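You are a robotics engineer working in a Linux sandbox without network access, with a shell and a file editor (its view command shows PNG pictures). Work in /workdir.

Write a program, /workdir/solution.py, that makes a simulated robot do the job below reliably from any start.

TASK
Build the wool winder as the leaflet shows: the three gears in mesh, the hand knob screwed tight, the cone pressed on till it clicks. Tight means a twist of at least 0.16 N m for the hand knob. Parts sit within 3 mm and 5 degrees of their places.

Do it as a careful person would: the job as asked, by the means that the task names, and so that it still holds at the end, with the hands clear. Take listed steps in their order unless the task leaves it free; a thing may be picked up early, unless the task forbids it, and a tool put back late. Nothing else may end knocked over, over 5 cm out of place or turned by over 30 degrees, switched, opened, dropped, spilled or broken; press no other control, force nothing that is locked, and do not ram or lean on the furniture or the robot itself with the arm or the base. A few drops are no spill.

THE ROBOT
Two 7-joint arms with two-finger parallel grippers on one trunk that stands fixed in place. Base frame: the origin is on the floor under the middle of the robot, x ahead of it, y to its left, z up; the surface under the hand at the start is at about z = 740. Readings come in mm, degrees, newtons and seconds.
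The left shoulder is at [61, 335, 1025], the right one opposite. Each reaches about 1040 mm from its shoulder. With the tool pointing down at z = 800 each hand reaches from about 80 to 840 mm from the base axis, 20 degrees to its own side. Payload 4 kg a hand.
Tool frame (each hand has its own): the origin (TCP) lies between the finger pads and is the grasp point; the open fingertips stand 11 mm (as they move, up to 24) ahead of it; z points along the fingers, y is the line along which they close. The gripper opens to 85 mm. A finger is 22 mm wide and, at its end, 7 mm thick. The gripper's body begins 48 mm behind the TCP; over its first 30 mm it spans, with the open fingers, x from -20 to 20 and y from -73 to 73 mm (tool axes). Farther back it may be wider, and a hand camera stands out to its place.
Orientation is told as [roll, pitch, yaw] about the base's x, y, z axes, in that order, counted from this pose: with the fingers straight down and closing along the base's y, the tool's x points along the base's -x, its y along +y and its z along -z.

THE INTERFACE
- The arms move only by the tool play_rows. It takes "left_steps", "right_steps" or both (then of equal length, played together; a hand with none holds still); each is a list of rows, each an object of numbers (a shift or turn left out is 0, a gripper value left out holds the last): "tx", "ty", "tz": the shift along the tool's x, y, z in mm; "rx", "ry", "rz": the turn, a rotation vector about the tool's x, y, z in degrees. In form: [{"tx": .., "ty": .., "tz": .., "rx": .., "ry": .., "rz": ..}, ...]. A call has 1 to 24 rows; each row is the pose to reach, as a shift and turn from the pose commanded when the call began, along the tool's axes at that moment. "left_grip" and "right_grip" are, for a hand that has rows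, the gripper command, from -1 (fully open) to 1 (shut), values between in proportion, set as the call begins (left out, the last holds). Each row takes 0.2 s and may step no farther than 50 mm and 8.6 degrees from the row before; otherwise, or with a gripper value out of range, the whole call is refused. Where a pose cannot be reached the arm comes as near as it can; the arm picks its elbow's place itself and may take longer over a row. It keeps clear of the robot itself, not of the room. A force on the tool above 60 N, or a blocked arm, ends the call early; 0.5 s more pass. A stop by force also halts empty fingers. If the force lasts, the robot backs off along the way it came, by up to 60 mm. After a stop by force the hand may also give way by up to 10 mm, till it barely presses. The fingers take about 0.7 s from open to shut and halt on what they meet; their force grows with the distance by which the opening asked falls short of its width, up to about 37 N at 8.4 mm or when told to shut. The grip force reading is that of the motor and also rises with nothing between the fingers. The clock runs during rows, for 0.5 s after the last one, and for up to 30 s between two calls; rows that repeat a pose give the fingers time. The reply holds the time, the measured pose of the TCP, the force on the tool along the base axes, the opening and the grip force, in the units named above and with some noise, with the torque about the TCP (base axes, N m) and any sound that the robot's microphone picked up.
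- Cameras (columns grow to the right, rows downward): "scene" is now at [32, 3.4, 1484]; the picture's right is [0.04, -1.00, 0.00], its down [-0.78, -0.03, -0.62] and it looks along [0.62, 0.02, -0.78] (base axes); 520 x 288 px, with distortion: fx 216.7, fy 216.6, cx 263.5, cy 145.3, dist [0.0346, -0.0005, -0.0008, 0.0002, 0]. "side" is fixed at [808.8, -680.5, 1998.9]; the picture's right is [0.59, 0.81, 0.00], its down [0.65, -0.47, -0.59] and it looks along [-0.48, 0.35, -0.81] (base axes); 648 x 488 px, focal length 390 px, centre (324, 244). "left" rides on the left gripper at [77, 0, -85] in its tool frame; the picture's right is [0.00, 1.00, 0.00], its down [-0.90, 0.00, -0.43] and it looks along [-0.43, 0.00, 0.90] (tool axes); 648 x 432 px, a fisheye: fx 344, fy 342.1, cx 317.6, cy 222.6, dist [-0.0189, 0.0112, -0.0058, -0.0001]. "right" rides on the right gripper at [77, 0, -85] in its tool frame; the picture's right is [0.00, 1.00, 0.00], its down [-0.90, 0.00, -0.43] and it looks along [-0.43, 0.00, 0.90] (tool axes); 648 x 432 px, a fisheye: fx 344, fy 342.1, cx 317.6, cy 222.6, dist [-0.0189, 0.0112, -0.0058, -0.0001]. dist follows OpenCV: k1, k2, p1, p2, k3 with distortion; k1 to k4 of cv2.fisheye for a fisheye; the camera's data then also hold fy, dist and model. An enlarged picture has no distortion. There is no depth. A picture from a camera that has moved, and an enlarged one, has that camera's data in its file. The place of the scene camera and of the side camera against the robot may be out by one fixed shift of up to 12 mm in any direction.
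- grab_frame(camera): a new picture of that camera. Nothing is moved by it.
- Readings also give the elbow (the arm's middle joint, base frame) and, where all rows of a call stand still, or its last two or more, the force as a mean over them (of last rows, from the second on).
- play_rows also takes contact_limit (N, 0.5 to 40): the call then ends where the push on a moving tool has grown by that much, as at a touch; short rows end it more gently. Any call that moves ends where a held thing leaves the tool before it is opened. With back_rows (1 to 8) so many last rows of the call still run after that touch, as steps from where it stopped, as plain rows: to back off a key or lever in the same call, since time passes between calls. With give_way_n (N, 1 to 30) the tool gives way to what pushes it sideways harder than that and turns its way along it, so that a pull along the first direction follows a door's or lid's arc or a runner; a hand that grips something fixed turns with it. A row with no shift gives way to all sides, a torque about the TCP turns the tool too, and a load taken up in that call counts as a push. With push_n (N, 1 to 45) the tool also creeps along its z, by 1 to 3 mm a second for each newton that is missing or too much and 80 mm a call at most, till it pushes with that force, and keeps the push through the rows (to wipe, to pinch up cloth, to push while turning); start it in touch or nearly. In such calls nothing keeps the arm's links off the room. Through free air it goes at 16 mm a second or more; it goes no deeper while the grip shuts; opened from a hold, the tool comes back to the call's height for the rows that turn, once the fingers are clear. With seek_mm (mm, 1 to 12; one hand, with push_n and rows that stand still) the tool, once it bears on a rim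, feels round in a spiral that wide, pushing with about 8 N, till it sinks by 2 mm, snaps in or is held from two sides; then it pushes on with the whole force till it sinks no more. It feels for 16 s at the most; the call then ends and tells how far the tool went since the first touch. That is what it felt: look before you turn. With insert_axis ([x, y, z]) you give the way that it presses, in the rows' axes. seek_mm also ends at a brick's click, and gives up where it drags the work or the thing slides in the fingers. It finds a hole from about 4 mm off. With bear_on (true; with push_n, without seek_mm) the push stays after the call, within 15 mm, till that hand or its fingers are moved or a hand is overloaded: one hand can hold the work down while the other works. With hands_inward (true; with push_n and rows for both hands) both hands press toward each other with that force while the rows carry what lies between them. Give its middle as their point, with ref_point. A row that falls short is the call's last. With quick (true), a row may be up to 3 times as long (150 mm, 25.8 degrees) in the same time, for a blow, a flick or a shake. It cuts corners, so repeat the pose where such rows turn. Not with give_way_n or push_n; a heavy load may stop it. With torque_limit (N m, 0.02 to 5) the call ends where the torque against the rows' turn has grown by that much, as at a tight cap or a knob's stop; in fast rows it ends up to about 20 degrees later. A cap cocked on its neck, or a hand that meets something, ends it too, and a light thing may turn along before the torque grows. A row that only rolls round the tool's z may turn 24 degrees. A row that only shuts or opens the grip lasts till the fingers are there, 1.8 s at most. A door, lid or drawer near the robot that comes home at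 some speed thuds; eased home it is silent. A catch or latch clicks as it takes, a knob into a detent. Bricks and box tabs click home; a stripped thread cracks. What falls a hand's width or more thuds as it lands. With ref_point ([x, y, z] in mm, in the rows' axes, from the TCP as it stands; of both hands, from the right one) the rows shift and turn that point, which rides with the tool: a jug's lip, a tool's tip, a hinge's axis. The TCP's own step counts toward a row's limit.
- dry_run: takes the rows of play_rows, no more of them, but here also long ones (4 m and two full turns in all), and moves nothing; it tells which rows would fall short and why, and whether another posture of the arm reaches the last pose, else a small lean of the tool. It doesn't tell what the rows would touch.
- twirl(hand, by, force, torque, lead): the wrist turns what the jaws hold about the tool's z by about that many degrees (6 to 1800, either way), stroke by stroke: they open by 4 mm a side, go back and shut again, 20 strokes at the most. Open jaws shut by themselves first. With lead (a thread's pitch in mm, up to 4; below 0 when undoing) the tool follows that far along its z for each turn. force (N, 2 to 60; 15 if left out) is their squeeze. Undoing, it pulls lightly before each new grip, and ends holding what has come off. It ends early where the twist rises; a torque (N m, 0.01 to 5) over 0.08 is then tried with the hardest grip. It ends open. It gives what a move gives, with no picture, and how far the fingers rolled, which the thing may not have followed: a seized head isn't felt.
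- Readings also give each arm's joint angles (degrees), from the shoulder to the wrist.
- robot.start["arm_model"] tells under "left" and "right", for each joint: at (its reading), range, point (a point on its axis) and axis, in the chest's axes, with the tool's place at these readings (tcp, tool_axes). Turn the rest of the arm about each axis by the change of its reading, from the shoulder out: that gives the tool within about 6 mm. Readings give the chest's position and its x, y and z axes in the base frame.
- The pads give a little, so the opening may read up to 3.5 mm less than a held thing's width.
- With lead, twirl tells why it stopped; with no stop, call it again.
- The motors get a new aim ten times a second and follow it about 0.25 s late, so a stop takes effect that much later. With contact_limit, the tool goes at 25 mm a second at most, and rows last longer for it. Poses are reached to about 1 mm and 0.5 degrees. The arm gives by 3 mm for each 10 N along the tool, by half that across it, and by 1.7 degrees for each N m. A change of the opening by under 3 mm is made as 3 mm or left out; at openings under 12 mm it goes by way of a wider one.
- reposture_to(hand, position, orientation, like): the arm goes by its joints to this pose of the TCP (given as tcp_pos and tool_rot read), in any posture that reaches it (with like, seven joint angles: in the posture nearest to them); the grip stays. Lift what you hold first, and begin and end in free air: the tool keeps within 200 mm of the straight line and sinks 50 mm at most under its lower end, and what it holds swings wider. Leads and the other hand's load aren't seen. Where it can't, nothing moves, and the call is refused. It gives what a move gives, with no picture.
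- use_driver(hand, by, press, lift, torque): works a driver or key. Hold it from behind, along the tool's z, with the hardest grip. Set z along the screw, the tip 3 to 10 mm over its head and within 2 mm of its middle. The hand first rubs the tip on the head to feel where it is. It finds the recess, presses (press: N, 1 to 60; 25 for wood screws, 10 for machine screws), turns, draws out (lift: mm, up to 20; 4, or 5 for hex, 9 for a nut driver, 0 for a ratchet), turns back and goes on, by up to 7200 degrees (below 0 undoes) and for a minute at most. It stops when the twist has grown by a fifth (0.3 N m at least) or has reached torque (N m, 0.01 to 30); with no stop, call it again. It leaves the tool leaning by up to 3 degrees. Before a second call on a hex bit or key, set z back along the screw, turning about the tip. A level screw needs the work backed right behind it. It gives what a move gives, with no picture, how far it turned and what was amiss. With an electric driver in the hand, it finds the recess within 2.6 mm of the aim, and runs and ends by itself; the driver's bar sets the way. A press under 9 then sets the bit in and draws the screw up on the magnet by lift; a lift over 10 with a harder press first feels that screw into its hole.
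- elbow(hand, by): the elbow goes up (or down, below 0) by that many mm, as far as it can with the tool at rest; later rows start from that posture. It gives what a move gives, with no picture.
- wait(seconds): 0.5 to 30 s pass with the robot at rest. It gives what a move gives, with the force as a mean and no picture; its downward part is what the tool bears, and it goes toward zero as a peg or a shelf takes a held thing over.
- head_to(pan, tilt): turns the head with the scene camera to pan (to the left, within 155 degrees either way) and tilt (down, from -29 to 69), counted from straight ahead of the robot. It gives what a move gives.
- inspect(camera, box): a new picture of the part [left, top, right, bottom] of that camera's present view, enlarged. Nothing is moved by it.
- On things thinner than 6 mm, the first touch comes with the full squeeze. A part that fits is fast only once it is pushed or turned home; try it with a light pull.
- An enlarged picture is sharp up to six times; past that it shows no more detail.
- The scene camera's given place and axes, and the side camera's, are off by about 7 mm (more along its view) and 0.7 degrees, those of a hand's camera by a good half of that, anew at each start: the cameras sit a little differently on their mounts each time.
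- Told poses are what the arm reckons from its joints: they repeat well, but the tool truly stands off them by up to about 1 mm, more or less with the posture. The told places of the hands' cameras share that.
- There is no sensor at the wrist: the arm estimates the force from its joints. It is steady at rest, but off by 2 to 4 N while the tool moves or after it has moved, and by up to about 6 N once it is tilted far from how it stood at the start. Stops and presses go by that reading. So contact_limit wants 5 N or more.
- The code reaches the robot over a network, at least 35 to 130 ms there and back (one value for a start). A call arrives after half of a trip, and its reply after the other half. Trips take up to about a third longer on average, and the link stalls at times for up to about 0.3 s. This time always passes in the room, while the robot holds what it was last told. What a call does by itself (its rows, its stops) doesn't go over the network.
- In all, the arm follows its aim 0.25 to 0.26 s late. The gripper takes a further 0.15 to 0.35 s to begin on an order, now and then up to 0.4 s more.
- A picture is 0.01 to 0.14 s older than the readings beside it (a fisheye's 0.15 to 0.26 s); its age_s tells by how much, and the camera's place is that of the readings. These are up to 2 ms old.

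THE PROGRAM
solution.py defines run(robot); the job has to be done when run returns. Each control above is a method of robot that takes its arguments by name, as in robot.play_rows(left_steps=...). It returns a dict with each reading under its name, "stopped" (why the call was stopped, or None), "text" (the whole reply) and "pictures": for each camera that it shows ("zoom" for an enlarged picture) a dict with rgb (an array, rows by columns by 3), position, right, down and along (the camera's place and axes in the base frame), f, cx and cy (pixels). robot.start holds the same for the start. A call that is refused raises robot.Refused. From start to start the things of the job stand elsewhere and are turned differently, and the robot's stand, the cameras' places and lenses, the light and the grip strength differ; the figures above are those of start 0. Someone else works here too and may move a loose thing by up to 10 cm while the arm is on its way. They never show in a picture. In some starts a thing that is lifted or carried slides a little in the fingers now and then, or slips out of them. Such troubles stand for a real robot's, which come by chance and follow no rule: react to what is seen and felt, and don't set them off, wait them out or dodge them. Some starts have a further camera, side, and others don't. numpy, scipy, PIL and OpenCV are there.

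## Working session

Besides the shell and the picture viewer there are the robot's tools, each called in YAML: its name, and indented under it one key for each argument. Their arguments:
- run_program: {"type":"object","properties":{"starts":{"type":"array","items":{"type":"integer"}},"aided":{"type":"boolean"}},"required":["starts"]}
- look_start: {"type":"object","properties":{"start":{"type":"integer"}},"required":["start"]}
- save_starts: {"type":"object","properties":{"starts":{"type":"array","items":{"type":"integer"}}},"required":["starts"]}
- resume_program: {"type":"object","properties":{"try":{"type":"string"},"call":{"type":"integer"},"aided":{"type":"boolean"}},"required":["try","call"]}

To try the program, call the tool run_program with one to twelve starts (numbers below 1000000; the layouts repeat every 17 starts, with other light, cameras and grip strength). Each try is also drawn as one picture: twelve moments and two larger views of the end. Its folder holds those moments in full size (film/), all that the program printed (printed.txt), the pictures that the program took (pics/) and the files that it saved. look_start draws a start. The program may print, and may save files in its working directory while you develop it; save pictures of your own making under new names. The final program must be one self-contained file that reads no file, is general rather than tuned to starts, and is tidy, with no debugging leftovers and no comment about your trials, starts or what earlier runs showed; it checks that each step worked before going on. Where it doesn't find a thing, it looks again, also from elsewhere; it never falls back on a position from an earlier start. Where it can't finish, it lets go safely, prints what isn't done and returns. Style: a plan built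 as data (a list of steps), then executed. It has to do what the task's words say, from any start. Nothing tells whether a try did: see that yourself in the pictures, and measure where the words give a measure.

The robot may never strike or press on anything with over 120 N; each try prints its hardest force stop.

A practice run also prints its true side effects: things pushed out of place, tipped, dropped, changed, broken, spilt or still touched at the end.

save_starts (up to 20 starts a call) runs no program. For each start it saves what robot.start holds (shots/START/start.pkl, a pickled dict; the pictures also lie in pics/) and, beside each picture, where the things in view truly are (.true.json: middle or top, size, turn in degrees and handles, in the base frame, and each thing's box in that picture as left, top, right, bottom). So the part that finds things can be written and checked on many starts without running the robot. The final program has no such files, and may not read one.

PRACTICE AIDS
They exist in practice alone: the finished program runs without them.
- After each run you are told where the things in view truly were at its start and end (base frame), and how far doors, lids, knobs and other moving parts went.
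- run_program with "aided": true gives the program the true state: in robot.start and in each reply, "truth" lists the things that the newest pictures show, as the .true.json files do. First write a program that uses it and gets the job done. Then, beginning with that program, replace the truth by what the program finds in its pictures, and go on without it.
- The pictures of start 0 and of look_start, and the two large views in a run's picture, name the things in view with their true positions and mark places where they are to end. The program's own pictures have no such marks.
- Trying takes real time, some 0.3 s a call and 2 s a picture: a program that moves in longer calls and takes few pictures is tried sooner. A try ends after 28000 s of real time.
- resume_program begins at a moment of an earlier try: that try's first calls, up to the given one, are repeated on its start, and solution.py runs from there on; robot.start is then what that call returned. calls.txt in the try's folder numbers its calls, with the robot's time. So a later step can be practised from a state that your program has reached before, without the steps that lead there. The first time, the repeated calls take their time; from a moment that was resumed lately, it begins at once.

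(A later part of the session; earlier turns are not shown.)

```bash
cd /workdir; cat src/45_arm.py src/60_bench.py
```

```text
# ---------------------------------------------------------------- the hands

DOWNWARD = np.diag([-1.0, 1.0, -1.0])
OPEN = 85.0


def attitude(yaw, pitch=0.0, roll=0.0):
    """The tool's axes: pitch turns it about its closing line, which roll lifts from the level."""
    return turn(UP * yaw) @ turn((roll, 0, 0)) @ turn((0, pitch, 0)) @ DOWNWARD


def angles_of(axes):
    yaw, roll, pitch = Rotation.from_matrix(axes @ DOWNWARD).as_euler("ZXY", degrees=True)
    return np.array([yaw, pitch, roll])


def fingertip(gap):
    """How far the fingertips stand ahead of the TCP at an opening."""
    return math.sqrt(57.15 ** 2 - (gap / 2 - 5) ** 2) - 32.8


@lru_cache(maxsize=None)
def fingers(gap):
    inner, tip = gap / 2, fingertip(gap)
    halves = [((-11, inner, tip - 37), (11, inner + 7, tip)),
              ((-8, inner + 7, tip - 44), (8, inner + 14.5, tip - 5)),
              ((-15, inner + 1, tip - 61), (15, inner + 34, tip - 40))]
    return Shape(*(Box(np.multiply(a, (1, side, 1)), np.multiply(b, (1, side, 1))) for a, b in halves for side in (1, -1)),
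                 veils=[Box((-20, -50, -78), (20, 50, -46))], spacing=4.0)


HAND_BODY = Shape(
    Box((-20, -74, -100), (20, 74, -48)),
    Box((-56, -20, -121), (-35, 20, -82)),
    Box((35, -8, -127), (70, 8, -100)),
    Box((63, -16, -116), (100, 16, -82)),
    Box((35, -48, -170), (81, 48, -137)),
    Lathe([(0, -360), (50, -360), (50, -260), (39, -240), (39, -100), (0, -100)]),
    spacing=14.0)


class Hand:
    """One arm with its gripper and camera."""

    SWIVEL = 20.0

    def __init__(self, link, side):
        self.link, self.side = link, side
        self.outward = 1.0 if side == "left" else -1.0
        model = link.robot.start["arm_model"][side]
        joints = np.array(model["point"], float)
        self.shoulder = joints[1] + link.reading["chest position"]
        self.upper, self.fore, self.wrist = (np.linalg.norm(a - b) for a, b in (
            (joints[3], joints[1]), (joints[5], joints[3]), (model["tcp"], joints[5])))
        self.wide = link.robot.start["pictures"][side]
        self.lens = self.pose.inverse() * View(self.wide).told
        self.mount = Pose()
        self.aim = self.pose
        self.holds = self.grasp = None
        self.width = self.first_depth = self.best_match = 0.0
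        self.troubles = 0
        self.sure = True

    @property
    def pose(self):
        reading = self.link.reading
        axes = Rotation.from_euler("xyz", reading[self.side + "_tool_rot"], degrees=True).as_matrix()
        return Pose(reading[self.side + "_tcp_pos"], axes @ DOWNWARD)

    @property
    def carried(self):
        """The pose of the part in the fingers."""
        return self.pose * self.grasp

    @property
    def depth(self):
        """How far behind the fingertips the held part still bears on the pads."""
        x, y, z = self.grasp(SHAPES[self.holds].cloud).T
        between = (np.abs(x) < 11) & (z < fingertip(self.gap))
        borne = between & (np.abs(y - y.mean()) > self.gap / 2 - 2.5)
        return float(np.max(fingertip(self.gap) - z[borne], initial=0.0))

    @property
    def loose(self):
        """Whether the held part has slid so far that it may fall."""
        return self.depth < min(8.0, self.first_depth - 3)

    @property
    def empty(self):
        return self.gap < 0.4 * self.width

    def take(self, name, pose):
        """Notes that the fingers have shut on a part."""
        self.holds, self.grasp, self.width = name, self.pose.inverse() * pose, self.gap
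        self.first_depth, self.best_match, self.sure, self.troubles = self.depth, 0.0, True, 0

    @property
    def gap(self):
        return self.link.reading[self.side + "_finger_gap"]

    @property
    def force(self):
        return np.array(self.link.reading[self.side + "_contact_force"])

    @property
    def down(self):
        """The way down, in the tool's axes."""
        return (-UP @ self.aim.R).tolist()

    def arm_to(self, wrist):
        """The elbow's place and the way of its hinge, for a place of the wrist."""
        stretch = np.linalg.norm(wrist - self.shoulder)
        line = (wrist - self.shoulder) / stretch
        along = min((self.upper ** 2 - self.fore ** 2 + stretch ** 2) / (2 * stretch), self.upper - 1)
        out = turn(line * -self.outward * self.SWIVEL) @ unit(UP - line * line[2])
        return self.shoulder + line * along + out * math.sqrt(max(self.upper ** 2 - along ** 2, 1)), np.cross(out, line)

    def posture(self, tool):
        """Wrist, elbow, stretch of the arm, and the wrist's roll, bend and twist, at a pose of the tool."""
        wrist = tool.p - self.wrist * tool.axis
        elbow, elbow_hinge = self.arm_to(wrist)
        forearm = unit(wrist - elbow)
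        hinge = np.cross(forearm, tool.axis)
        roll = math.copysign(angle_between(hinge, elbow_hinge), np.cross(elbow_hinge, hinge) @ forearm)
        return (wrist, elbow, np.linalg.norm(wrist - self.shoulder), roll, angle_between(forearm, tool.axis),
                wrap(270 - bearing(hinge @ tool.R)))

    def tool_at(self, wrist, roll, bend, twist):
        """The pose of the tool in a posture."""
        elbow, elbow_hinge = self.arm_to(wrist)
        forearm = unit(wrist - elbow)
        hinge = turn(forearm * roll) @ elbow_hinge
        along = turn(hinge * bend) @ forearm
        return Pose(wrist + self.wrist * along, np.c_[hinge, np.cross(along, hinge), along] @ turn(UP * (twist - 270)))

    def strain(self, tool, spare=1.0):
        """How near the arm is to its limits at a pose: under 1 it gets there with room to spare."""
        wrist, _, stretch, roll, bend, twist = self.posture(tool)
        sector = abs(bearing(wrist - self.shoulder))
        margins = ((self.upper + self.fore - 3 - stretch) / 16, (stretch - 260) / 40, (116 - bend) / 7, (bend - 8) / 14,
                   (170 - abs(roll)) / 20, (172 - abs(twist)) / 22, (120 - sector) / 20)
        return spare / max(min(margins), 1e-6)

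    def upright_joints(self, tool):
        """Roughly the joint angles with which the arm reaches a pose with its elbow up."""
        wrist, elbow, _, _, bend, twist = self.posture(tool)
        upper = elbow - self.shoulder
        return [-self.outward * bearing(wrist - self.shoulder), angle_between(upper, UP), 0.0,
                angle_between(upper, wrist - elbow), 0.0, bend, self.outward * twist]

    @property
    def contorted(self):
        """Whether the arm stands in quite another posture than the one that ways are planned for."""
        joints, (_, elbow, *_, twist) = self.link.reading[self.side + "_joint angles"], self.posture(self.pose)
        astray = np.linalg.norm(elbow - self.link.reading[self.side + "_elbow"])
        if astray > 100 or abs(joints[6] - self.outward * twist) > 30 or max(map(abs, joints[:5:2])) > 110: log("posture", self.side, joints, astray, joints[6] - self.outward * twist)
        return joints[1] < -25 or joints[5] < 0 or abs(joints[6] - self.outward * twist) > 70 or astray > 200

    def reposture(self, goal):
        """Goes to a pose by the joints, into the plain posture; tells whether the robot found a way."""
        angles = Rotation.from_matrix(goal.R @ DOWNWARD).as_euler("xyz", degrees=True)
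        try:
            self.link.call("reposture_to", hand=self.side, position=goal.p.tolist(), orientation=angles.tolist(),
                           like=self.upright_joints(goal))
        except Trouble:
            return False
        self.aim = self.pose
        return True

    def raise_elbow(self):
        sag = self.posture(self.pose)[1][2] - self.link.reading[self.side + "_elbow"][2]
        if sag > 30:
            self.link.call("elbow", hand=self.side, by=float(sag))
            self.settle()

    def play(self, poses, grip=None, **options):
        """Runs through the poses, a row each; tells why it stopped, if it did."""
        stopped = None
        if grip is not None:
            options[self.side + "_grip"] = float(np.clip(1 - 2 * grip / OPEN, -1, 1))
        for first in range(0, len(poses), 20):
            stretch = poses[first:first + 20]
            rows = [self.aim.inverse() * pose for pose in stretch]
            options[self.side + "_steps"] = [
                dict(zip(("tx", "ty", "tz", "rx", "ry", "rz"), map(float, np.r_[row.p, turn_of(row.R)]))) for row in rows]
            stopped = self.link.call("play_rows", **options)["stopped"]
            self.aim = stretch[-1]
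            if stopped or "push_n" in options or "give_way_n" in options or self.off(self.aim) > 8:
                self.aim = self.pose
                break
        return stopped

    def off(self, goal):
        """How far the tool is from a pose, a degree counting as two millimetres."""
        error = goal.inverse() * self.pose
        return max(np.linalg.norm(error.p), 2 * np.linalg.norm(turn_of(error.R)))

    def line(self, goal, pace=40.0, rest=2, **options):
        """Goes straight to a pose, by at most `pace` mm a row, and rests there for some rows."""
        return self.play(straight(self.aim, goal, pace) + [goal] * rest, **options)

    def glide(self, goal, **options):
        """As line, where nothing should stop it."""
        stopped = self.line(goal, **options)
        if stopped:
            raise Trouble(f"the {self.side} hand was stopped: {stopped}")

    def rise(self, by, pace=15.0, **options):
        return self.line(self.aim.shifted(UP * by), pace, **options)

    def back_off(self, by):
        return self.line(self.aim.shifted(-by * self.aim.axis), pace=15)

    def set_gap(self, gap):
        self.play([self.aim] * 3, grip=gap)

    def twirl(self, **arguments):
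        reply = self.link.call("twirl", hand=self.side, **arguments)
        self.aim = self.pose
        return reply["stopped"] or ""

    def settle(self):
        """Keeps the reckoned aim near the place where the tool came to rest."""
        share = 0.25 if self.off(self.aim) < 1.6 else 1.0
        error = self.aim.inverse() * self.pose
        self.aim = self.aim * Pose(error.p * share, turn(turn_of(error.R) * share))

    def camera_at(self, tool):
        """The wide camera as it would stand at a pose of the tool."""
        view = copy.copy(self.blank)
        view.camera = tool * self.lens * self.mount
        return view

    @cached_property
    def blank(self):
        return View(self.wide)

    def first_view(self):
        view = View(self.wide, self.mount)
        view.blockers = self.blockers(self.pose)
        return view

    def look(self, point=None, half=None, in_tool_axes=False):
        """A picture, enlarged to show `half` mm round a point if one is given; None if that is out of view.

        The camera's told place wanders a little against the tool's; a held part is kept fixed against it.
        """
        if point is None:
            picture = self.link.robot.grab_frame(camera=self.side)["pictures"][self.side]
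        else:
            wide = self.camera_at(self.pose)
            if not wide.shows(point[None], margin=12)[0]:
                return None
            reach = float(np.clip(half * wide.scale(point), 45, wide.height / 2 - 1))
            u, v = np.clip(wide.project(point), reach, (wide.width - reach, wide.height - reach))
            box = [round(u - reach), round(v - reach), round(u + reach), round(v + reach)]
            picture = self.link.robot.inspect(camera=self.side, box=box)["pictures"]["zoom"]
        view = View(picture, self.mount, self.pose if in_tool_axes else None)
        tool = Pose() if in_tool_axes else self.pose
        if self.holds:
            self.grasp = self.grasp.shifted(tool.local(view.told.p) - self.lens.p)
        self.lens = tool.inverse() * view.told
        view.blockers = self.blockers(tool)
        return view

    def cloud(self, tool, gap):
        return tool(np.vstack([fingers(round(gap)).cloud, HAND_BODY.cloud]))

    def blockers(self, tool):
        held = [(SHAPES[self.holds], tool * self.grasp)] if self.holds else []
        return [(fingers(round(self.gap)), tool)] + held


def straight(start, goal, pace):
    """The poses of the rows from one pose to another."""
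    change = turn_of(goal.R @ start.R.T)
    count = max(1, math.ceil(np.linalg.norm(goal.p - start.p) / pace), math.ceil(np.linalg.norm(change) / 7.5))
    return [Pose(start.p + (goal.p - start.p) * k / count, turn(change * k / count) @ start.R) for k in range(1, count + 1)]


class Link:
    """The robot with its latest readings."""

    def __init__(self, robot):
        self.robot, self.reading, self.sounds = robot, dict(robot.start), []

    def call(self, control, **arguments):
        try:
            self.reading = getattr(self.robot, control)(**arguments)
        except self.robot.Refused as refusal:
            raise Trouble(f"{control} was refused: {refusal}") from refusal
        self.sounds += [line for line in self.reading["text"].splitlines() if line.startswith("heard")]
        return self.reading


# ---------------------------------------------------------------- the room above the table

class Relief:
    """The height of what stands on the table, cell by cell."""

    CELL, ORIGIN, CELLS = 2.0, np.array([0.0, -800.0]), (640, 800)

    def __init__(self, clouds, floor):
        self.heights = np.full(self.CELLS, floor, np.float32)
        for cloud in clouds:
            np.maximum.at(self.heights, self.cells(cloud), cloud[:, 2].astype(np.float32))
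        self.widened = {}

    def cells(self, points):
        cells = np.round((points[..., :2] - self.ORIGIN) / self.CELL).astype(int)
        return np.clip(cells[..., 0], 0, self.CELLS[0] - 1), np.clip(cells[..., 1], 0, self.CELLS[1] - 1)

    def under(self, points, margin):
        """The greatest height within a margin round each point."""
        if margin not in self.widened:
            size = 2 * round(margin / self.CELL) + 1
            self.widened[margin] = cv2.dilate(self.heights, cv2.getStructuringElement(cv2.MORPH_ELLIPSE, (size, size)))
        return self.widened[margin][self.cells(points)]

    def room(self, points, margin):
        return float((points[:, 2] - self.under(points, margin)).min())

    def screens(self, point, eye):
        """Whether something stands in the line of sight to a point."""
        return self.room(point + np.outer(np.arange(16.0, 130, 4), unit(eye - point)), 6) < 0

    def room_for_arm(self, hand, tool):
        wrist, elbow = hand.posture(tool)[:2]
        forearm = self.room(np.linspace(wrist, elbow, 10), 56) - 56
        return min(self.room(tool(HAND_BODY.cloud), 10) - 4, forearm)

    def room_for_hand(self, hand, tool, gap):
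        return min(self.room(tool(fingers(round(gap)).cloud), 2), self.room_for_arm(hand, tool))

    def room_on_the_way(self, hand, tool):
        carried = [cloud for cloud in (pose(shape.cloud[::3]) for shape, pose in hand.blockers(tool))]
        return min(self.room(np.vstack(carried), 14), self.room_for_arm(hand, tool) - 10) - 18


def tracks(hand, start, goal):
    """Ways from one pose to another: direct, with the tool pointing down between them, and by the wrist's joints."""
    def through(keys):
        track = [keys[0]]
        for a, b in zip(keys, keys[1:]):
            count = max(1, math.ceil(np.linalg.norm((b - a)[:3]) / 25), math.ceil(np.linalg.norm((b - a)[3:]) / 7))
            track.extend(np.linspace(a, b, count + 1)[1:])
        return track

    first, last = angles_of(start.R), angles_of(goal.R)
    inward = [hand.shoulder + (pose.p - hand.shoulder) * (0.8, 0.8, 1) for pose in (start, goal)]
    for places in ((), (start.p, goal.p), inward):
        for way in sorted((wrap(last[0] - first[0]) + extra for extra in (0, 360, -360)), key=abs):
            yaws = (first[0], first[0] + way)
            keys = [np.r_[start.p, first], *(np.r_[p, yaw, 0, 0] for p, yaw in zip(places, yaws)), np.r_[goal.p, yaws[1], last[1:]]]
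            yield [Pose(key[:3], attitude(*key[3:])) for key in through(keys)]
    ends = [np.r_[wrist, angles] for wrist, _, _, *angles in map(hand.posture, (start, goal))]
    plain = [np.r_[hand.shoulder + unit((end[:3] - hand.shoulder) * (1, 1, 0)) * 520 + UP * 230, 0, 80, end[5]] for end in ends]
    for keys in (ends, [ends[0], *plain, ends[1]]):
        yield [hand.tool_at(key[:3], *key[3:]) for key in through(keys)]


def route(hand, relief, goal):
    """The rows' poses from the hand's aim to a goal, over all that stands between, or None."""
    start = hand.aim
    allowed = max(1.0, *(1.2 * hand.strain(end, 0.3) for end in (start, goal)))
    for poses in tracks(hand, start, goal):
        needed = np.array([pose.p[2] - min(relief.room_on_the_way(hand, pose), 0) for pose in poses])
        arch = np.minimum(np.maximum.accumulate(needed), np.maximum.accumulate(needed[::-1])[::-1])
        arch = np.maximum.reduce([arch, np.r_[arch[0], arch[:-1]], np.r_[arch[1:], arch[-1]]])
        poses = [pose.shifted(UP * (z - pose.p[2])) for pose, z in zip(poses, arch)]
        angles = np.array([hand.posture(pose)[3:] for pose in poses])
        if max(hand.strain(pose, 0.3) for pose in poses) < allowed and np.abs(np.diff(angles, axis=0)).max() < 90:
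            stops = [start] + poses + [goal]
            return [row for a, b in zip(stops, stops[1:]) for row in straight(a, b, 35)]
    return None


# ---------------------------------------------------------------- what stands where

ABOVE_PARTS, ABOVE_ALL = TABLE + 100, TABLE + 280


class Bench:
    """Knows where the things are, and moves the hands among them."""

    def __init__(self, robot):
        self.link = Link(robot)
        self.hands = [Hand(self.link, side) for side in HANDS]
        self.places = {}
        self.last_seen = {}
        self.built = []
        self.misses = []
        self.used = []
        self.eyes = []
        self.rounds = 0

    @property
    def leeway(self):
        """The strain on an arm that is put up with; it grows the longer a step takes."""
        return min(0.7 + 0.3 * max(self.rounds, 1), 3.0)

    def other(self, hand):
        return self.hands[hand is self.hands[0]]

    def lose(self, name):
        """Notes that a part is no longer known to be where it was."""
        if name in self.places:
            self.last_seen[name] = self.places.pop(name)(SHAPES[name].middle)

    def height_on_post(self, name):
        """How far above its seat a part is; None unless it is on its post."""
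        part, pose = PARTS[name], self.places[name]
        x, y, z = pose.p - self.seat_of(name).p
        sunk = part.entry - part.seat - z
        return z if math.hypot(x, y) < (8 if sunk > 5 else 2.8) and pose.tilt < 6 and z > -5 and sunk > -1.5 else None

    def accept(self, name):
        """Takes a seated part as a piece of the assembly."""
        self.places[name] = self.seat_of(name, self.places[name].yaw - self.places["base"].yaw)
        self.built.append(name)
        for tried in (self.misses, self.used, self.eyes):
            tried.clear()
        self.rounds = 0

    def relief(self, without=None, more=(), floor=TABLE, clouds=()):
        """The leaflet, which is only known roughly, is given a margin."""
        things = [(name, pose) for name, pose in self.places.items() if name != without] + list(more)
        if "leaflet" in self.places:
            things += [("leaflet", self.places["leaflet"].shifted(18 * heading(a))) for a in (0, 90, 180, 270)]
        clouds = [*clouds, *(pose(SHAPES[name].cloud) for name, pose in things)]
        return Relief(clouds, floor if "leaflet" in self.places else ABOVE_ALL)

    def assembly(self):
        """The base with the round bodies of the parts that are on it."""
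        def seated(name, profile):
            return Lathe(np.add(profile, (0, PARTS[name].seat)), (PARTS[name].post, 0))

        discs = [seated(name, [(0, 0), (r, 0), (r, 11.5), (0, 11.5)])
                 for name in self.built if SHAPES[name].teeth for r in [SHAPES[name].radius]]
        return Shape(*SHAPES["base"].solids, *(seated(name, SHAPES[name].body.profile) for name in self.built),
                     veils=discs, spacing=12.0)

    def seat_of(self, name, yaw=0.0):
        return self.places["base"] * Pose((PARTS[name].post, 0, PARTS[name].seat), turn(UP * yaw))

    def put_base(self, pose):
        for name in self.built:
            self.places[name] = pose * self.places["base"].inverse() * self.places[name]
        self.places["base"] = pose

    def travel(self, hand, goal, grip=None, floor=TABLE):
        """Takes a hand to a pose, over everything; the other hand stands aside first."""
        self.stand_aside(self.other(hand))
        self.carry(hand, goal, None if hand.holds else grip, floor)

    def stand_aside(self, hand, clouds=()):
        aside = Pose((400, 490 * hand.outward, 1110), attitude(100 * hand.outward))
        if hand.off(aside) > 20:
            self.carry(hand, aside, None, ABOVE_PARTS, clouds)

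    def carry(self, hand, goal, grip, floor, clouds=()):
        for attempt in range(3):
            if attempt or hand.contorted:
                self.unwind(hand)
            rows = route(hand, self.relief(floor=floor, clouds=clouds), goal)
            if rows is None:
                log("NO ROUTE", hand.side, hand.aim.p, angles_of(hand.aim.R), goal.p, angles_of(goal.R))
                continue
            stopped = hand.play(rows + [goal] * 3, grip)
            hand.settle()
            if not stopped and 3 < hand.off(goal) < 30:
                stopped = hand.line(goal, rest=3)
                hand.settle()
            if stopped:
                raise Trouble(f"the {hand.side} hand was stopped on its way: {stopped}")
            if hand.off(goal) < 6:
                hand.raise_elbow()
                return
            log("SHORT", hand.side, goal.p, hand.off(goal), self.link.reading[hand.side + "_joint angles"], [(k, v) for k, v in self.link.reading.items() if "reach" in k])
        raise Trouble(f"the {hand.side} hand does not get to {goal.p.round()}")

    def unwind(self, hand):
        """Goes up into free air and brings the arm into its plain posture there."""
        reach = (hand.pose.p - hand.shoulder) * (1, 1, 0)
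        place = hand.shoulder + unit(reach) * np.clip(np.linalg.norm(reach), 380, 540) + UP * 130
        hand.rise(70, pace=30, rest=0)
        hand.line(Pose(place, hand.aim.R), pace=30)
        for yaw, lift in product((100, 180, 260), (0, 60)):
            if hand.reposture(Pose(place + UP * lift, attitude(bearing(reach) + yaw * hand.outward))):
                break
        log("unwound", hand.side, hand.pose.p, yaw, lift, self.link.reading[hand.side + "_joint angles"])

    def vantages(self, hand, point, distance):
        """Poses of the tool from which its camera looks at a point, past what it may hold, the handiest first."""
        relief, things, found = self.relief(floor=ABOVE_PARTS), self.relief(), []
        sights = [turn((6, askew, 0)) @ UP for askew in ((25, -25) if hand.holds else (0,))]
        for sight, yaw, pitch in product(sights, range(0, 360, 20), (0, 15, -15, 30, -30)):
            axes = attitude(yaw, pitch)
            tool = Pose(point - axes @ hand.lens(sight * distance), axes)
            strain, eye = hand.strain(tool), (tool * hand.lens).p
            if strain < 1 and relief.room_on_the_way(hand, tool) > 0 and not self.behind_leaflet(point, eye):
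                slant = abs(angle_between(eye - point, UP) - 18) / 15
                stale = 0.8 * sum(np.linalg.norm(eye - former) < 70 for former in self.eyes)
                found.append((strain + slant + stale + 1.5 * things.screens(point, eye) + effort(hand, tool), tool))
        return sorted(found, key=lambda f: f[0])

    def behind_leaflet(self, point, eye):
        easel = self.places.get("leaflet")
        return easel is not None and SHAPES["leaflet"].hides(easel.local(point[None]), easel.local(eye))[0]


def effort(hand, tool):
    """A cost for getting from the present pose to another."""
    twist = hand.posture(tool)[5] - hand.posture(hand.aim)[5]
    return abs(twist) / 400 + np.linalg.norm(tool.p - hand.aim.p) / 1500
```

```bash
cd /workdir; cat src/65_finder.py src/70_grasp.py
```

```text
# ---------------------------------------------------------------- finding things

SURE, BASE_SEEN = 0.38, 0.2
LOOKOUTS = [[(560, 0), (480, 380), (480, -380)], [(760, 280), (760, -280), (400, 130), (400, -130)]]


class Finder:
    """Finds the things on the table: by colour from afar, then by their edges from near by."""

    def __init__(self, bench):
        self.bench = bench
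        self.survey = None
        self.close_views = {}

    def find_everything(self):
        bench = self.bench
        first_views = [hand.first_view() for hand in bench.hands]
        for hand in bench.hands:
            hand.line(Pose(np.r_[hand.aim.p[:2], max(hand.aim.p[2], 1110)], hand.aim.R))
        views = first_views + self.overview()
        bench.places["leaflet"] = self.outline("leaflet", Survey(views), (12, 8, 5, 3))
        self.survey = self.survey_of(views)
        bench.places["base"] = self.outline("base", self.survey, (6, 4, 2.5, 1.5))
        for hand in bench.hands[::-1]:
            self.calibrate(hand)
        for view in views:
            view.remount()
        self.survey = self.survey_of(views)
        for name in ("gear board", "parts board"):
            bench.places[name] = self.outline(name, self.survey, (5, 3, 2, 1.2))
        for name in sorted(PARTS, key=lambda name: -SHAPES[name].size):
            self.try_spots(name, self.survey, [])
        return True

    def overview(self):
        """Views of the whole table, from each hand and from the head."""
        bench, views = self.bench, []
        for hand in bench.hands:
            bench.travel(hand, Pose((560, 150 * hand.outward, 1110), attitude(90 * hand.outward)), OPEN, ABOVE_PARTS)
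            views.append(hand.look())
        bench.stand_aside(bench.hands[-1])
        wide = View(bench.link.robot.grab_frame(camera="scene")["pictures"]["scene"])
        for y in (260, -260):
            u, v = np.clip(wide.project(np.array([600, y, TABLE])), (110, 61), (wide.width - 110, wide.height - 61))
            box = [round(u - 110), round(v - 61), round(u + 110), round(v + 61)]
            views.append(View(bench.link.robot.inspect(camera="scene", box=box)["pictures"]["zoom"]))
        return views + [wide]

    def survey_of(self, views):
        leaflet = SHAPES["leaflet"]
        for view in views:
            view.blockers = [b for b in view.blockers if b[0] is not leaflet] + [(leaflet, self.bench.places["leaflet"])]
        return Survey(views)

    def outline(self, name, survey, blurs, blanks=()):
        """The pose of a big thing."""
        near = [view for view in survey.views if view.mount is not None]
        pose, _ = fit(SHAPES[name], survey.sweep(name, blanks=blanks), near, (8, 8, 0.01, 0.001, 0.001, 3), blurs)
        log("outline", name, pose.p, pose.yaw, _)
        return pose

    def calibrate(self, hand):
        """Learns how a hand's camera really sits, from the base as it shows while the wrist turns."""
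        bench, shape, blanks = self.bench, SHAPES["base"], []
        slack, blurs = (10, 10, 0.01, 0.001, 0.001, 3), (5, 3.5, 2.5, 1.5, 0.7, 0.3, 0.15)
        for _ in range(4):
            base = bench.places["base"]
            relief, place = bench.relief(floor=ABOVE_PARTS), base((10, 0, 185))
            for _ in range(30):
                middle = bearing(place - hand.shoulder)
                tools = [Pose(place, attitude(middle + 180 + side)) for side in (-130, -45, 45, 130)]
                if all(hand.strain(tool, 0.8) < 1 and relief.room_on_the_way(hand, tool) > 0 for tool in tools):
                    break
                place = place + 15 * unit((hand.shoulder - place) * (1, 1, 0))
            views = []
            for tool in tools if effort(hand, tools[0]) < effort(hand, tools[-1]) else tools[::-1]:
                bench.travel(hand, tool, OPEN, ABOVE_PARTS)
                views.append(hand.look(base((15, 0, 20)), 125))
            views = [view for view in views if view]
            pose, match = fit(shape, base, views, slack, blurs, hand.mount)
            twin, twin_match = fit(shape, pose.turned(turn(UP * 180)), views, slack, blurs[2:])
            log("twin", twin_match)
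            if twin_match > match:
                pose, match = fit(shape, twin, views, slack, blurs, hand.mount)
            log("calibrate", hand.side, pose.p, pose.yaw, match, hand.mount.p, turn_of(hand.mount.R))
            if match > BASE_SEEN:
                bench.put_base(pose)
                return
            hand.mount.p, hand.mount.R = np.zeros(3), np.eye(3)
            bench.put_base(self.outline("base", self.survey_of(self.overview()), (6, 4, 2.5, 1.5), blanks))
            blanks.append(bench.places["base"].p)
        raise Trouble("the base was not found")

    def find_base(self):
        """Finds the base anew when it does not show where it was."""
        bench, known = self.bench, self.bench.places["base"]
        for _ in range(3):
            hand = self.bring_eye(known.p, 330, afresh=True)
            if hand is None:
                break
            for start in (known, self.survey_of([hand.look()]).sweep("base", near=known)):
                view = self.look(hand, start.p, 140, past=("base", *bench.built))
                if view:
                    pose, match = fit(bench.assembly(), start, [view], (10, 10, 0.01, 0.001, 0.001, 3), (6, 4, 2.5, 1.5, 0.7, 0.3))
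                    log("find base", pose.p, pose.yaw, match, view=(view, bench.assembly(), pose))
                    if match > BASE_SEEN:
                        bench.put_base(pose)
                        return
        raise Trouble("the base was not found")

    def look(self, hand, point, half, past):
        """A close view, in which all parts but those that are looked at may hide edges."""
        view = hand.look(point, half)
        if view:
            view.blockers += [(SHAPES[name], pose) for name, pose in self.bench.places.items()
                              if name in (*PARTS, "base") and name not in past]
        return view

    def fit_base(self, view):
        """Makes the base's pose exact in a view; tells whether it is still there."""
        bench = self.bench
        base, match = fit(bench.assembly(), bench.places["base"], [view], (3, 3, 0.2, 0.001, 0.001, 0.5),
                          (3.0, 2.0, 1.2, 0.7, 0.3, 0.15))
        log("base", base.p, base.yaw, base.p - bench.places["base"].p, match, view=(view, bench.assembly(), base))
        if match > BASE_SEEN:
            bench.put_base(Pose(np.r_[base.p[:2], TABLE], base.R))
        return match > BASE_SEEN

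    def confirm_base(self, hand, point, gear=""):
        """Makes the base's pose exact round a point, and the turn of a gear on it; tells whether it is still there."""
        bench = self.bench
        view = self.look(hand, point - UP * 12, 55, past=("base", *bench.built))
        if not (view and self.fit_base(view)):
            return False
        if gear:
            pose, match = best_fit(SHAPES[gear], bench.places[gear], view, (0.3, 0.3, 0.3, 0.01, 0.01, 20), attempts=1)
            log("mate", pose.yaw - bench.places[gear].yaw, match)
            bench.places[gear] = bench.seat_of(gear, pose.yaw - bench.places["base"].yaw)
        return True

    def check_post(self, name, hand=None, yaw=0.0):
        """Looks whether a part is on its post, and how high; tells whether it was seen."""
        bench, shape, part = self.bench, OUTLINES.get(name, SHAPES[name]), PARTS[name]
        point = bench.seat_of(name)(shape.middle)
        if hand is None or angle_between(hand.pose.axis, -UP) > 30:
            hand = self.bring_eye(point, 230, afresh=True) or hand
        view = hand and self.look(hand, point + UP * 4, max(shape.size + 16, 55), past=("base", name, *bench.built))
        if not view:
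            return False
        view.blockers.append((shape, bench.seat_of(name, yaw)))
        if not self.fit_base(view):
            self.find_base()
        view.blockers[-1:] = [(SHAPES[other], bench.places[other]) for other in ("base", *bench.built)]
        found = []
        for height in sorted({0.0, 3.5, 7.0, 12.0, part.entry - part.seat}):
            start = bench.seat_of(name, yaw).shifted(UP * height)
            found.append(best_fit(shape, start, view, (0.7, 0.7, 3, 1.5, 1.5, 10), attempts=1))
            if found[-1][1] > 0.54:
                break
        pose, match = max(found, key=match_of)
        log("POST", name, pose.p - bench.seat_of(name).p, pose.tilt, pose.yaw - bench.places["base"].yaw, match, len(found), view=(view, shape, pose))
        if match > SURE:
            bench.places[name] = turn_to_handle(pose, view) if name == "crank gear" else pose
            self.close_views[name] = view
        return match > SURE

    def find(self, name):
        """Looks for a part where it was last seen, then over the whole table, then from other places."""
        bench = self.bench
        near = bench.last_seen.get(name)
        if near is not None and np.linalg.norm((near - bench.seat_of(name).p)[:2]) < 25 and self.check_post(name):
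            return
        rounds = [lambda: self.views_over([near[:2]])] * (near is not None) + [self.overview]
        rounds += [lambda places=places: self.views_over(places) for places in LOOKOUTS]
        blanks = []
        for take_views in rounds:
            views = take_views()
            if views and self.try_spots(name, self.survey_of(views), blanks):
                return
        raise Trouble(f"the {name} was not found")

    def views_over(self, places):
        hands = (self.bring_eye(np.array([x, y, TABLE]), 360, afresh=True) for x, y in places)
        return [hand.look() for hand in hands if hand]

    def bring_eye(self, point, distance, afresh):
        """A hand whose camera sees a point well, moved there if need be; None if neither gets there."""
        bench = self.bench
        around = point + np.array([45 * heading(a) for a in range(0, 360, 45)])
        relief = bench.relief()
        for hand in bench.hands:
            view = hand.camera_at(hand.pose)
            view.blockers = hand.blockers(hand.pose)
            sight = view.camera.p - point
            if (not afresh and 200 < np.linalg.norm(sight) < distance + 80 and 8 < angle_between(sight, UP) < 32
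                    and view.shows(around, 25).all() and not relief.screens(point, view.camera.p)):
                return hand
        ways = [(cost - point[1] * hand.outward / 300, hand, tool)
                for hand in bench.hands for cost, tool in bench.vantages(hand, point, distance)[:1]]
        if not ways:
            return None
        _, hand, tool = min(ways, key=lambda way: way[0])
        bench.travel(hand, tool, OPEN, ABOVE_PARTS)
        bench.eyes.append(tool(hand.lens.p))
        return hand

    def try_spots(self, name, survey, blanks):
        """Examines the spots that have a part's colour, the likeliest first, till one is the part.

        Blanks are the spots at which it has been sought in vain; the list grows.
        """
        bench, shape = self.bench, SHAPES[name]
        taken = [pose(SHAPES[other].middle) for other, pose in bench.places.items() if other in PARTS]
        taken += [bench.seat_of(other).p for other in PARTS if other != name]
        relief = bench.relief()

        def count_near(point, others):
            return sum(np.linalg.norm((point - other)[:2]) < 18 for other in others)

        def promise(spot):
            score, point = spot
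            unlikely = (count_near(point, taken) > 0, not self.survey.on_table(point[None], 30)[0],
                        *[(np.abs(bench.places["leaflet"].local(point)[:2]) < (220, 100)).all()] * 2)
            return score * 0.35 ** (sum(unlikely) + count_near(point, blanks))

        reach = 0.7 * shape.size + 10
        for score, point in sorted(survey.spots(name, 24), key=promise, reverse=True)[:4]:
            hand = self.bring_eye(point, 290, afresh=count_near(point, blanks) > 0)
            view = hand and self.look(hand, point, shape.size + 0.8 * reach, past=())
            blanks.append(point)
            if not view:
                continue
            floor = float(np.median(relief.under(point * (1, 1, 0) + grid(20, 20, 0, 10), 2)))
            pose, match = identify(name, view, point, reach, min(floor + 2, ABOVE_PARTS))
            log("spot", name, score, point, pose(shape.middle), pose.tilt, match, view=(view, shape, pose))
            middle = pose(shape.middle)
            if match > SURE and np.linalg.norm((middle - point)[:2]) < reach + 25 and middle[2] > TABLE - 4:
                bench.places[name], self.close_views[name] = self.levelled(name, pose, match, view), view
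                return True
        return False

    def confirm(self, name, hand):
        """Makes a part's pose exact with a view from close above; tells whether it is still there."""
        shape, before = SHAPES[name], self.bench.places[name]
        view = self.look(hand, before(shape.middle), shape.size + 10, past=(name,))
        if view is None:
            return False
        if view.shows(before(shape.edges(before.local(view.camera.p), 2.5)[0])).mean() < 0.3:
            log("hidden", name, view=(view, shape, before))
            return True
        pose, match = best_fit(shape, before, view, (4, 4, 3, 4, 4, 6), (2.0, 1.2, 0.7))
        if match < SURE:
            log("gone", name, match, view=(view, shape, pose))
            return False
        if PARTS[name].unders:
            pose, match = either_way_up(name, pose, match, view)
        if name in self.close_views:
            both, shared = fit(shape, pose, [view, self.close_views[name]], (3, 3, 3, 3, 3, 3), (1.0, 0.6, 0.3, 0.15))
            pose = both if shared > 0.85 * match else pose
        pose = self.levelled(name, pose, match, view)
        log("confirm", name, pose.p, pose.tilt, pose.p - before.p, match, view=(view, shape, pose))
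        self.bench.places[name], self.close_views[name] = pose, view
        return True

    def levelled(self, name, pose, match, view):
        """A part's pose, set level on what is under it if the view bears that out as well."""
        shape, overturned = SHAPES[name], pose.tilt > 90
        under = self.bench.relief(name).under(pose(shape.cloud), 2)
        floors, counts = np.unique(np.round(under), return_counts=True)
        foot = pose(UP * shape.height * overturned)
        floor = min(floors[counts >= min(counts.max(), 0.1 * len(under))], key=lambda z: abs(z - foot[2]))
        if 8 < pose.tilt < 172 or abs(foot[2] - floor) > 3.5:
            return pose
        sight = foot - view.camera.p
        start = pose.turned(swing(pose.axis, -UP if overturned else UP), foot).shifted(sight * (floor - foot[2]) / sight[2])
        level, level_match = best_fit(shape, start, view, (3, 3, 0.2, 0.05, 0.05, 3), (1.0, 0.6), attempts=1)
        log("  level", pose.tilt, foot[2] - floor, match, level_match)
        return level if level_match > match - 0.08 else pose

# ---------------------------------------------------------------- choosing grasps

@dataclass
class Grasp:
    """A way to take a part: the tool's pose as it shuts, and the part's pose in the tool's axes."""
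    hand: Hand
    tool: Pose
    part: Pose
    width: float
    opening: float
    kind: tuple
    cost: float


def lean_of(held):
    """The angle between the fingers and the axis of the part that they hold."""
    return 180 - held.tilt


@lru_cache(maxsize=None)
def side_width(name, height, lean, inset):
    """The width between fingers that take a part from the side; 0 if they would meet a thicker bit by their edges."""
    shape = SHAPES[name]
    x, y, z = (shape.cloud - UP * height).T
    cosine, sine = math.cos(math.radians(lean)), math.sin(math.radians(lean))
    across, behind = np.abs(x * cosine - z * sine), inset + x * sine + z * cosine
    firm, touched = (np.max(2 * y[(across < 11 + rim) & (behind > -rim) & (behind < 40)], initial=0) for rim in (-1.5, 1.5))
    return firm if touched < firm + 2 else 0.0


def end_holds(name, pose, cramped):
    """Ways to set the fingers on the upper end of a part: a kind, the tool's pose, the width, and a cost."""
    part, shape, upright = PARTS[name], SHAPES[name], pose.tilt < 90
    yaws, offsets = (np.arange(0, 360, 7.5), (0, 6, -6)) if cramped else (range(0, 360, 15), (0,))
    for rank, tips in enumerate(part.tips if upright else part.unders):
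        width = shape.width(tips, shape.height) if upright else shape.width(0, tips)
        for lean, yaw, offset in product((0, 12, -12, 25, -25), yaws, offsets):
            axes = swing(UP, pose.axis if upright else -pose.axis) @ attitude(yaw, lean)
            tool = Pose(pose(UP * tips) + axes @ (offset, 0, -fingertip(width)), axes)
            yield ("end", tips, lean, offset), tool, width, 0.6 * rank + abs(lean) / 10 + abs(offset) / 6


def side_holds(name, pose, cramped):
    """As end_holds, for a part that lies on its side."""
    costs = {height: 0.5 * rank for rank, height in enumerate(PARTS[name].sides)}
    leans, rolls = (45, 60, 75, 90), (0,)
    if cramped:
        costs = dict.fromkeys(range(8, round(SHAPES[name].height) - 5, 12), 2.0) | costs
        leans, rolls = leans + (105, 120, 132), (0, 12, -12, 22, -22, 30, -30)
    for height, lean, inset, roll in product(costs, leans, (14, 10, 7, 5, 3.5, 2), rolls):
        width = side_width(name, height, lean, inset)
        level = turn(pose.axis * roll) @ unit(np.cross(UP, pose.axis))
        along = turn(level * -lean) @ -pose.axis
        for side in (1, -1) if width else ():
            axes = np.c_[np.cross(side * level, along), side * level, along]
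            tool = Pose(pose(UP * height) - along * (fingertip(width) - inset), axes)
            yield ("side", height, lean, side, inset), tool, width, costs[height] + abs(lean - 60) / 60 + 5 / inset + abs(roll) / 20


def grasps(bench, name, pose, cramped=False):
    """The grasps that are in reach and clear of everything, the best first; more are tried where there are few."""
    around, bare = bench.relief(name, [(name, pose)]), bench.relief(name)
    holds, found = [], []
    if abs(pose.tilt - 90) > 35:
        holds += end_holds(name, pose, cramped)
    if abs(pose.tilt - 90) < 50:
        holds += side_holds(name, pose, cramped)
    for kind, tool, width, cost in holds:
        if bare.room(tool(fingers(round(width)).cloud), 2) < 0.3:
            continue
        cost += 1.5 * sum(np.linalg.norm(miss.p - tool.p) < 8 and abs(miss.R[:, 1] @ tool.R[:, 1]) > 0.9
                          and miss.axis @ tool.axis > 0.98 for miss in bench.misses)
        cost += 0.45 * bench.used.count(kind[:3])
        for hand in bench.hands:
            strain = max(hand.strain(tool), hand.strain(tool.shifted(UP * 90), 0.6))
            if strain >= bench.leeway or around.room_for_arm(hand, tool) < 0:
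                continue
            for spare in (24, 16, 11, 32, 42) + (6,) * cramped:
                opening = min(width + spare, OPEN)
                cloud = tool(fingers(round(opening)).cloud)
                if (around if opening > width + 10 else bare).room(cloud, 2) > 0.3:
                    tight = 0.7 * (around.room(cloud, 6) < 0.3) + abs(24 - spare) / 20
                    blind = 0.6 * bare.screens(pose(SHAPES[name].middle), tool(hand.lens.p))
                    found.append(Grasp(hand, tool, tool.inverse() * pose, width, opening, kind,
                                       cost + strain + tight + blind + effort(hand, tool)))
                    break
    if len(found) < 6 and not cramped:
        return grasps(bench, name, pose, cramped=True)
    return sorted(found, key=lambda grasp: grasp.cost)


def releases(bench, hand, name, held, width, poses, rise):
    """For poses that a held part may take: a cost, the part's pose and the tool's, the best first.

    A grasp that is only planned has to leave more to spare than the one that the hand has.
    """
    relief, found, planned = bench.relief(name), [], held is not hand.grasp
    for extra, pose in poses:
        tool = pose * held.inverse()
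        strain = max(hand.strain(tool), hand.strain(tool.shifted(UP * rise), 0.6))
        if strain >= bench.leeway * (1 if planned else 1.2):
            continue
        cloud = tool(np.vstack([fingers(round(min(width + spare, OPEN))).cloud for spare in (5, 12)]))
        cloud = cloud[np.linalg.norm(np.cross(cloud - pose.p, pose.axis), axis=1) > 14]
        if relief.room(cloud, 2) > (0.5 if planned else -0.7) and relief.room_for_arm(hand, tool) > (3 if planned else -1):
            tight = 0.7 * (relief.room(tool(HAND_BODY.cloud), 30) < 20)
            blind = 1.0 * (tool(hand.lens.p)[2] < tool.p[2] + 10)
            found.append((extra + strain + tight + blind, pose, tool))
    return sorted(found, key=lambda f: f[0])


MEETING_PLACES = [(x, y, TABLE + 110) for x in (400, 500) for y in (-110, 0, 110)]


def meetings(bench, hand, name, held, width):
    """Ways to pass a held part to the other hand, which takes it by its top: a cost, the giver's pose, the taker's grasp."""
    other, shape, tips = bench.other(hand), SHAPES[name], PARTS[name].tips[0]
    taken_width = shape.width(tips, shape.height)
    giver = cKDTree(hand.cloud(held.inverse(), width + 4))
    across, found = unit(np.cross(UP, held.R[1])), []
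    for closing in (across, -across):
        taking = Pose(UP * (tips + fingertip(taken_width)), np.c_[np.cross(closing, -UP), closing, -UP])
        if min(giver.query(other.cloud(taking, taken_width + spare))[0].min() for spare in (0, 16)) < 2:
            continue
        for place, lean, way, spin in product(MEETING_PLACES, (90, 45, 0), (90, 120, 60), range(0, 360, 45)):
            axes = turn(UP * way * other.outward) @ turn((0, lean, 0)) @ turn(UP * (spin - bearing(across)))
            pose = Pose(place - axes @ shape.middle, axes)
            tools = {hand: pose * held.inverse(), other: pose * taking}
            if max(abs(tool.R[2, 1]) for tool in tools.values()) < 0.8:
                found.append((sum(arm.strain(tool) for arm, tool in tools.items()), pose, tools))
    relief, kept = bench.relief(name, floor=TABLE + 30), []
    for _, pose, tools in sorted(found, key=lambda f: f[0])[:80]:
        ends = [(arm, tool.shifted(-back * tool.axis)) for arm, tool in tools.items() for back in (0, 100)]
        lift = UP * max(0, 30 - min(relief.room_for_hand(arm, tool, OPEN) for arm, tool in ends),
                        25 - relief.room(pose(shape.cloud), 14))
        strain = max(arm.strain(tool.shifted(lift)) for arm, tool in ends)
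        if strain < 1:
            grasp = Grasp(other, tools[other].shifted(lift), tools[other].inverse() * pose, taken_width, taken_width + 16, (), 0.0)
            kept.append((strain + lift[2] / 100, tools[hand].shifted(lift), grasp))
    return sorted(kept, key=lambda f: f[0])
```

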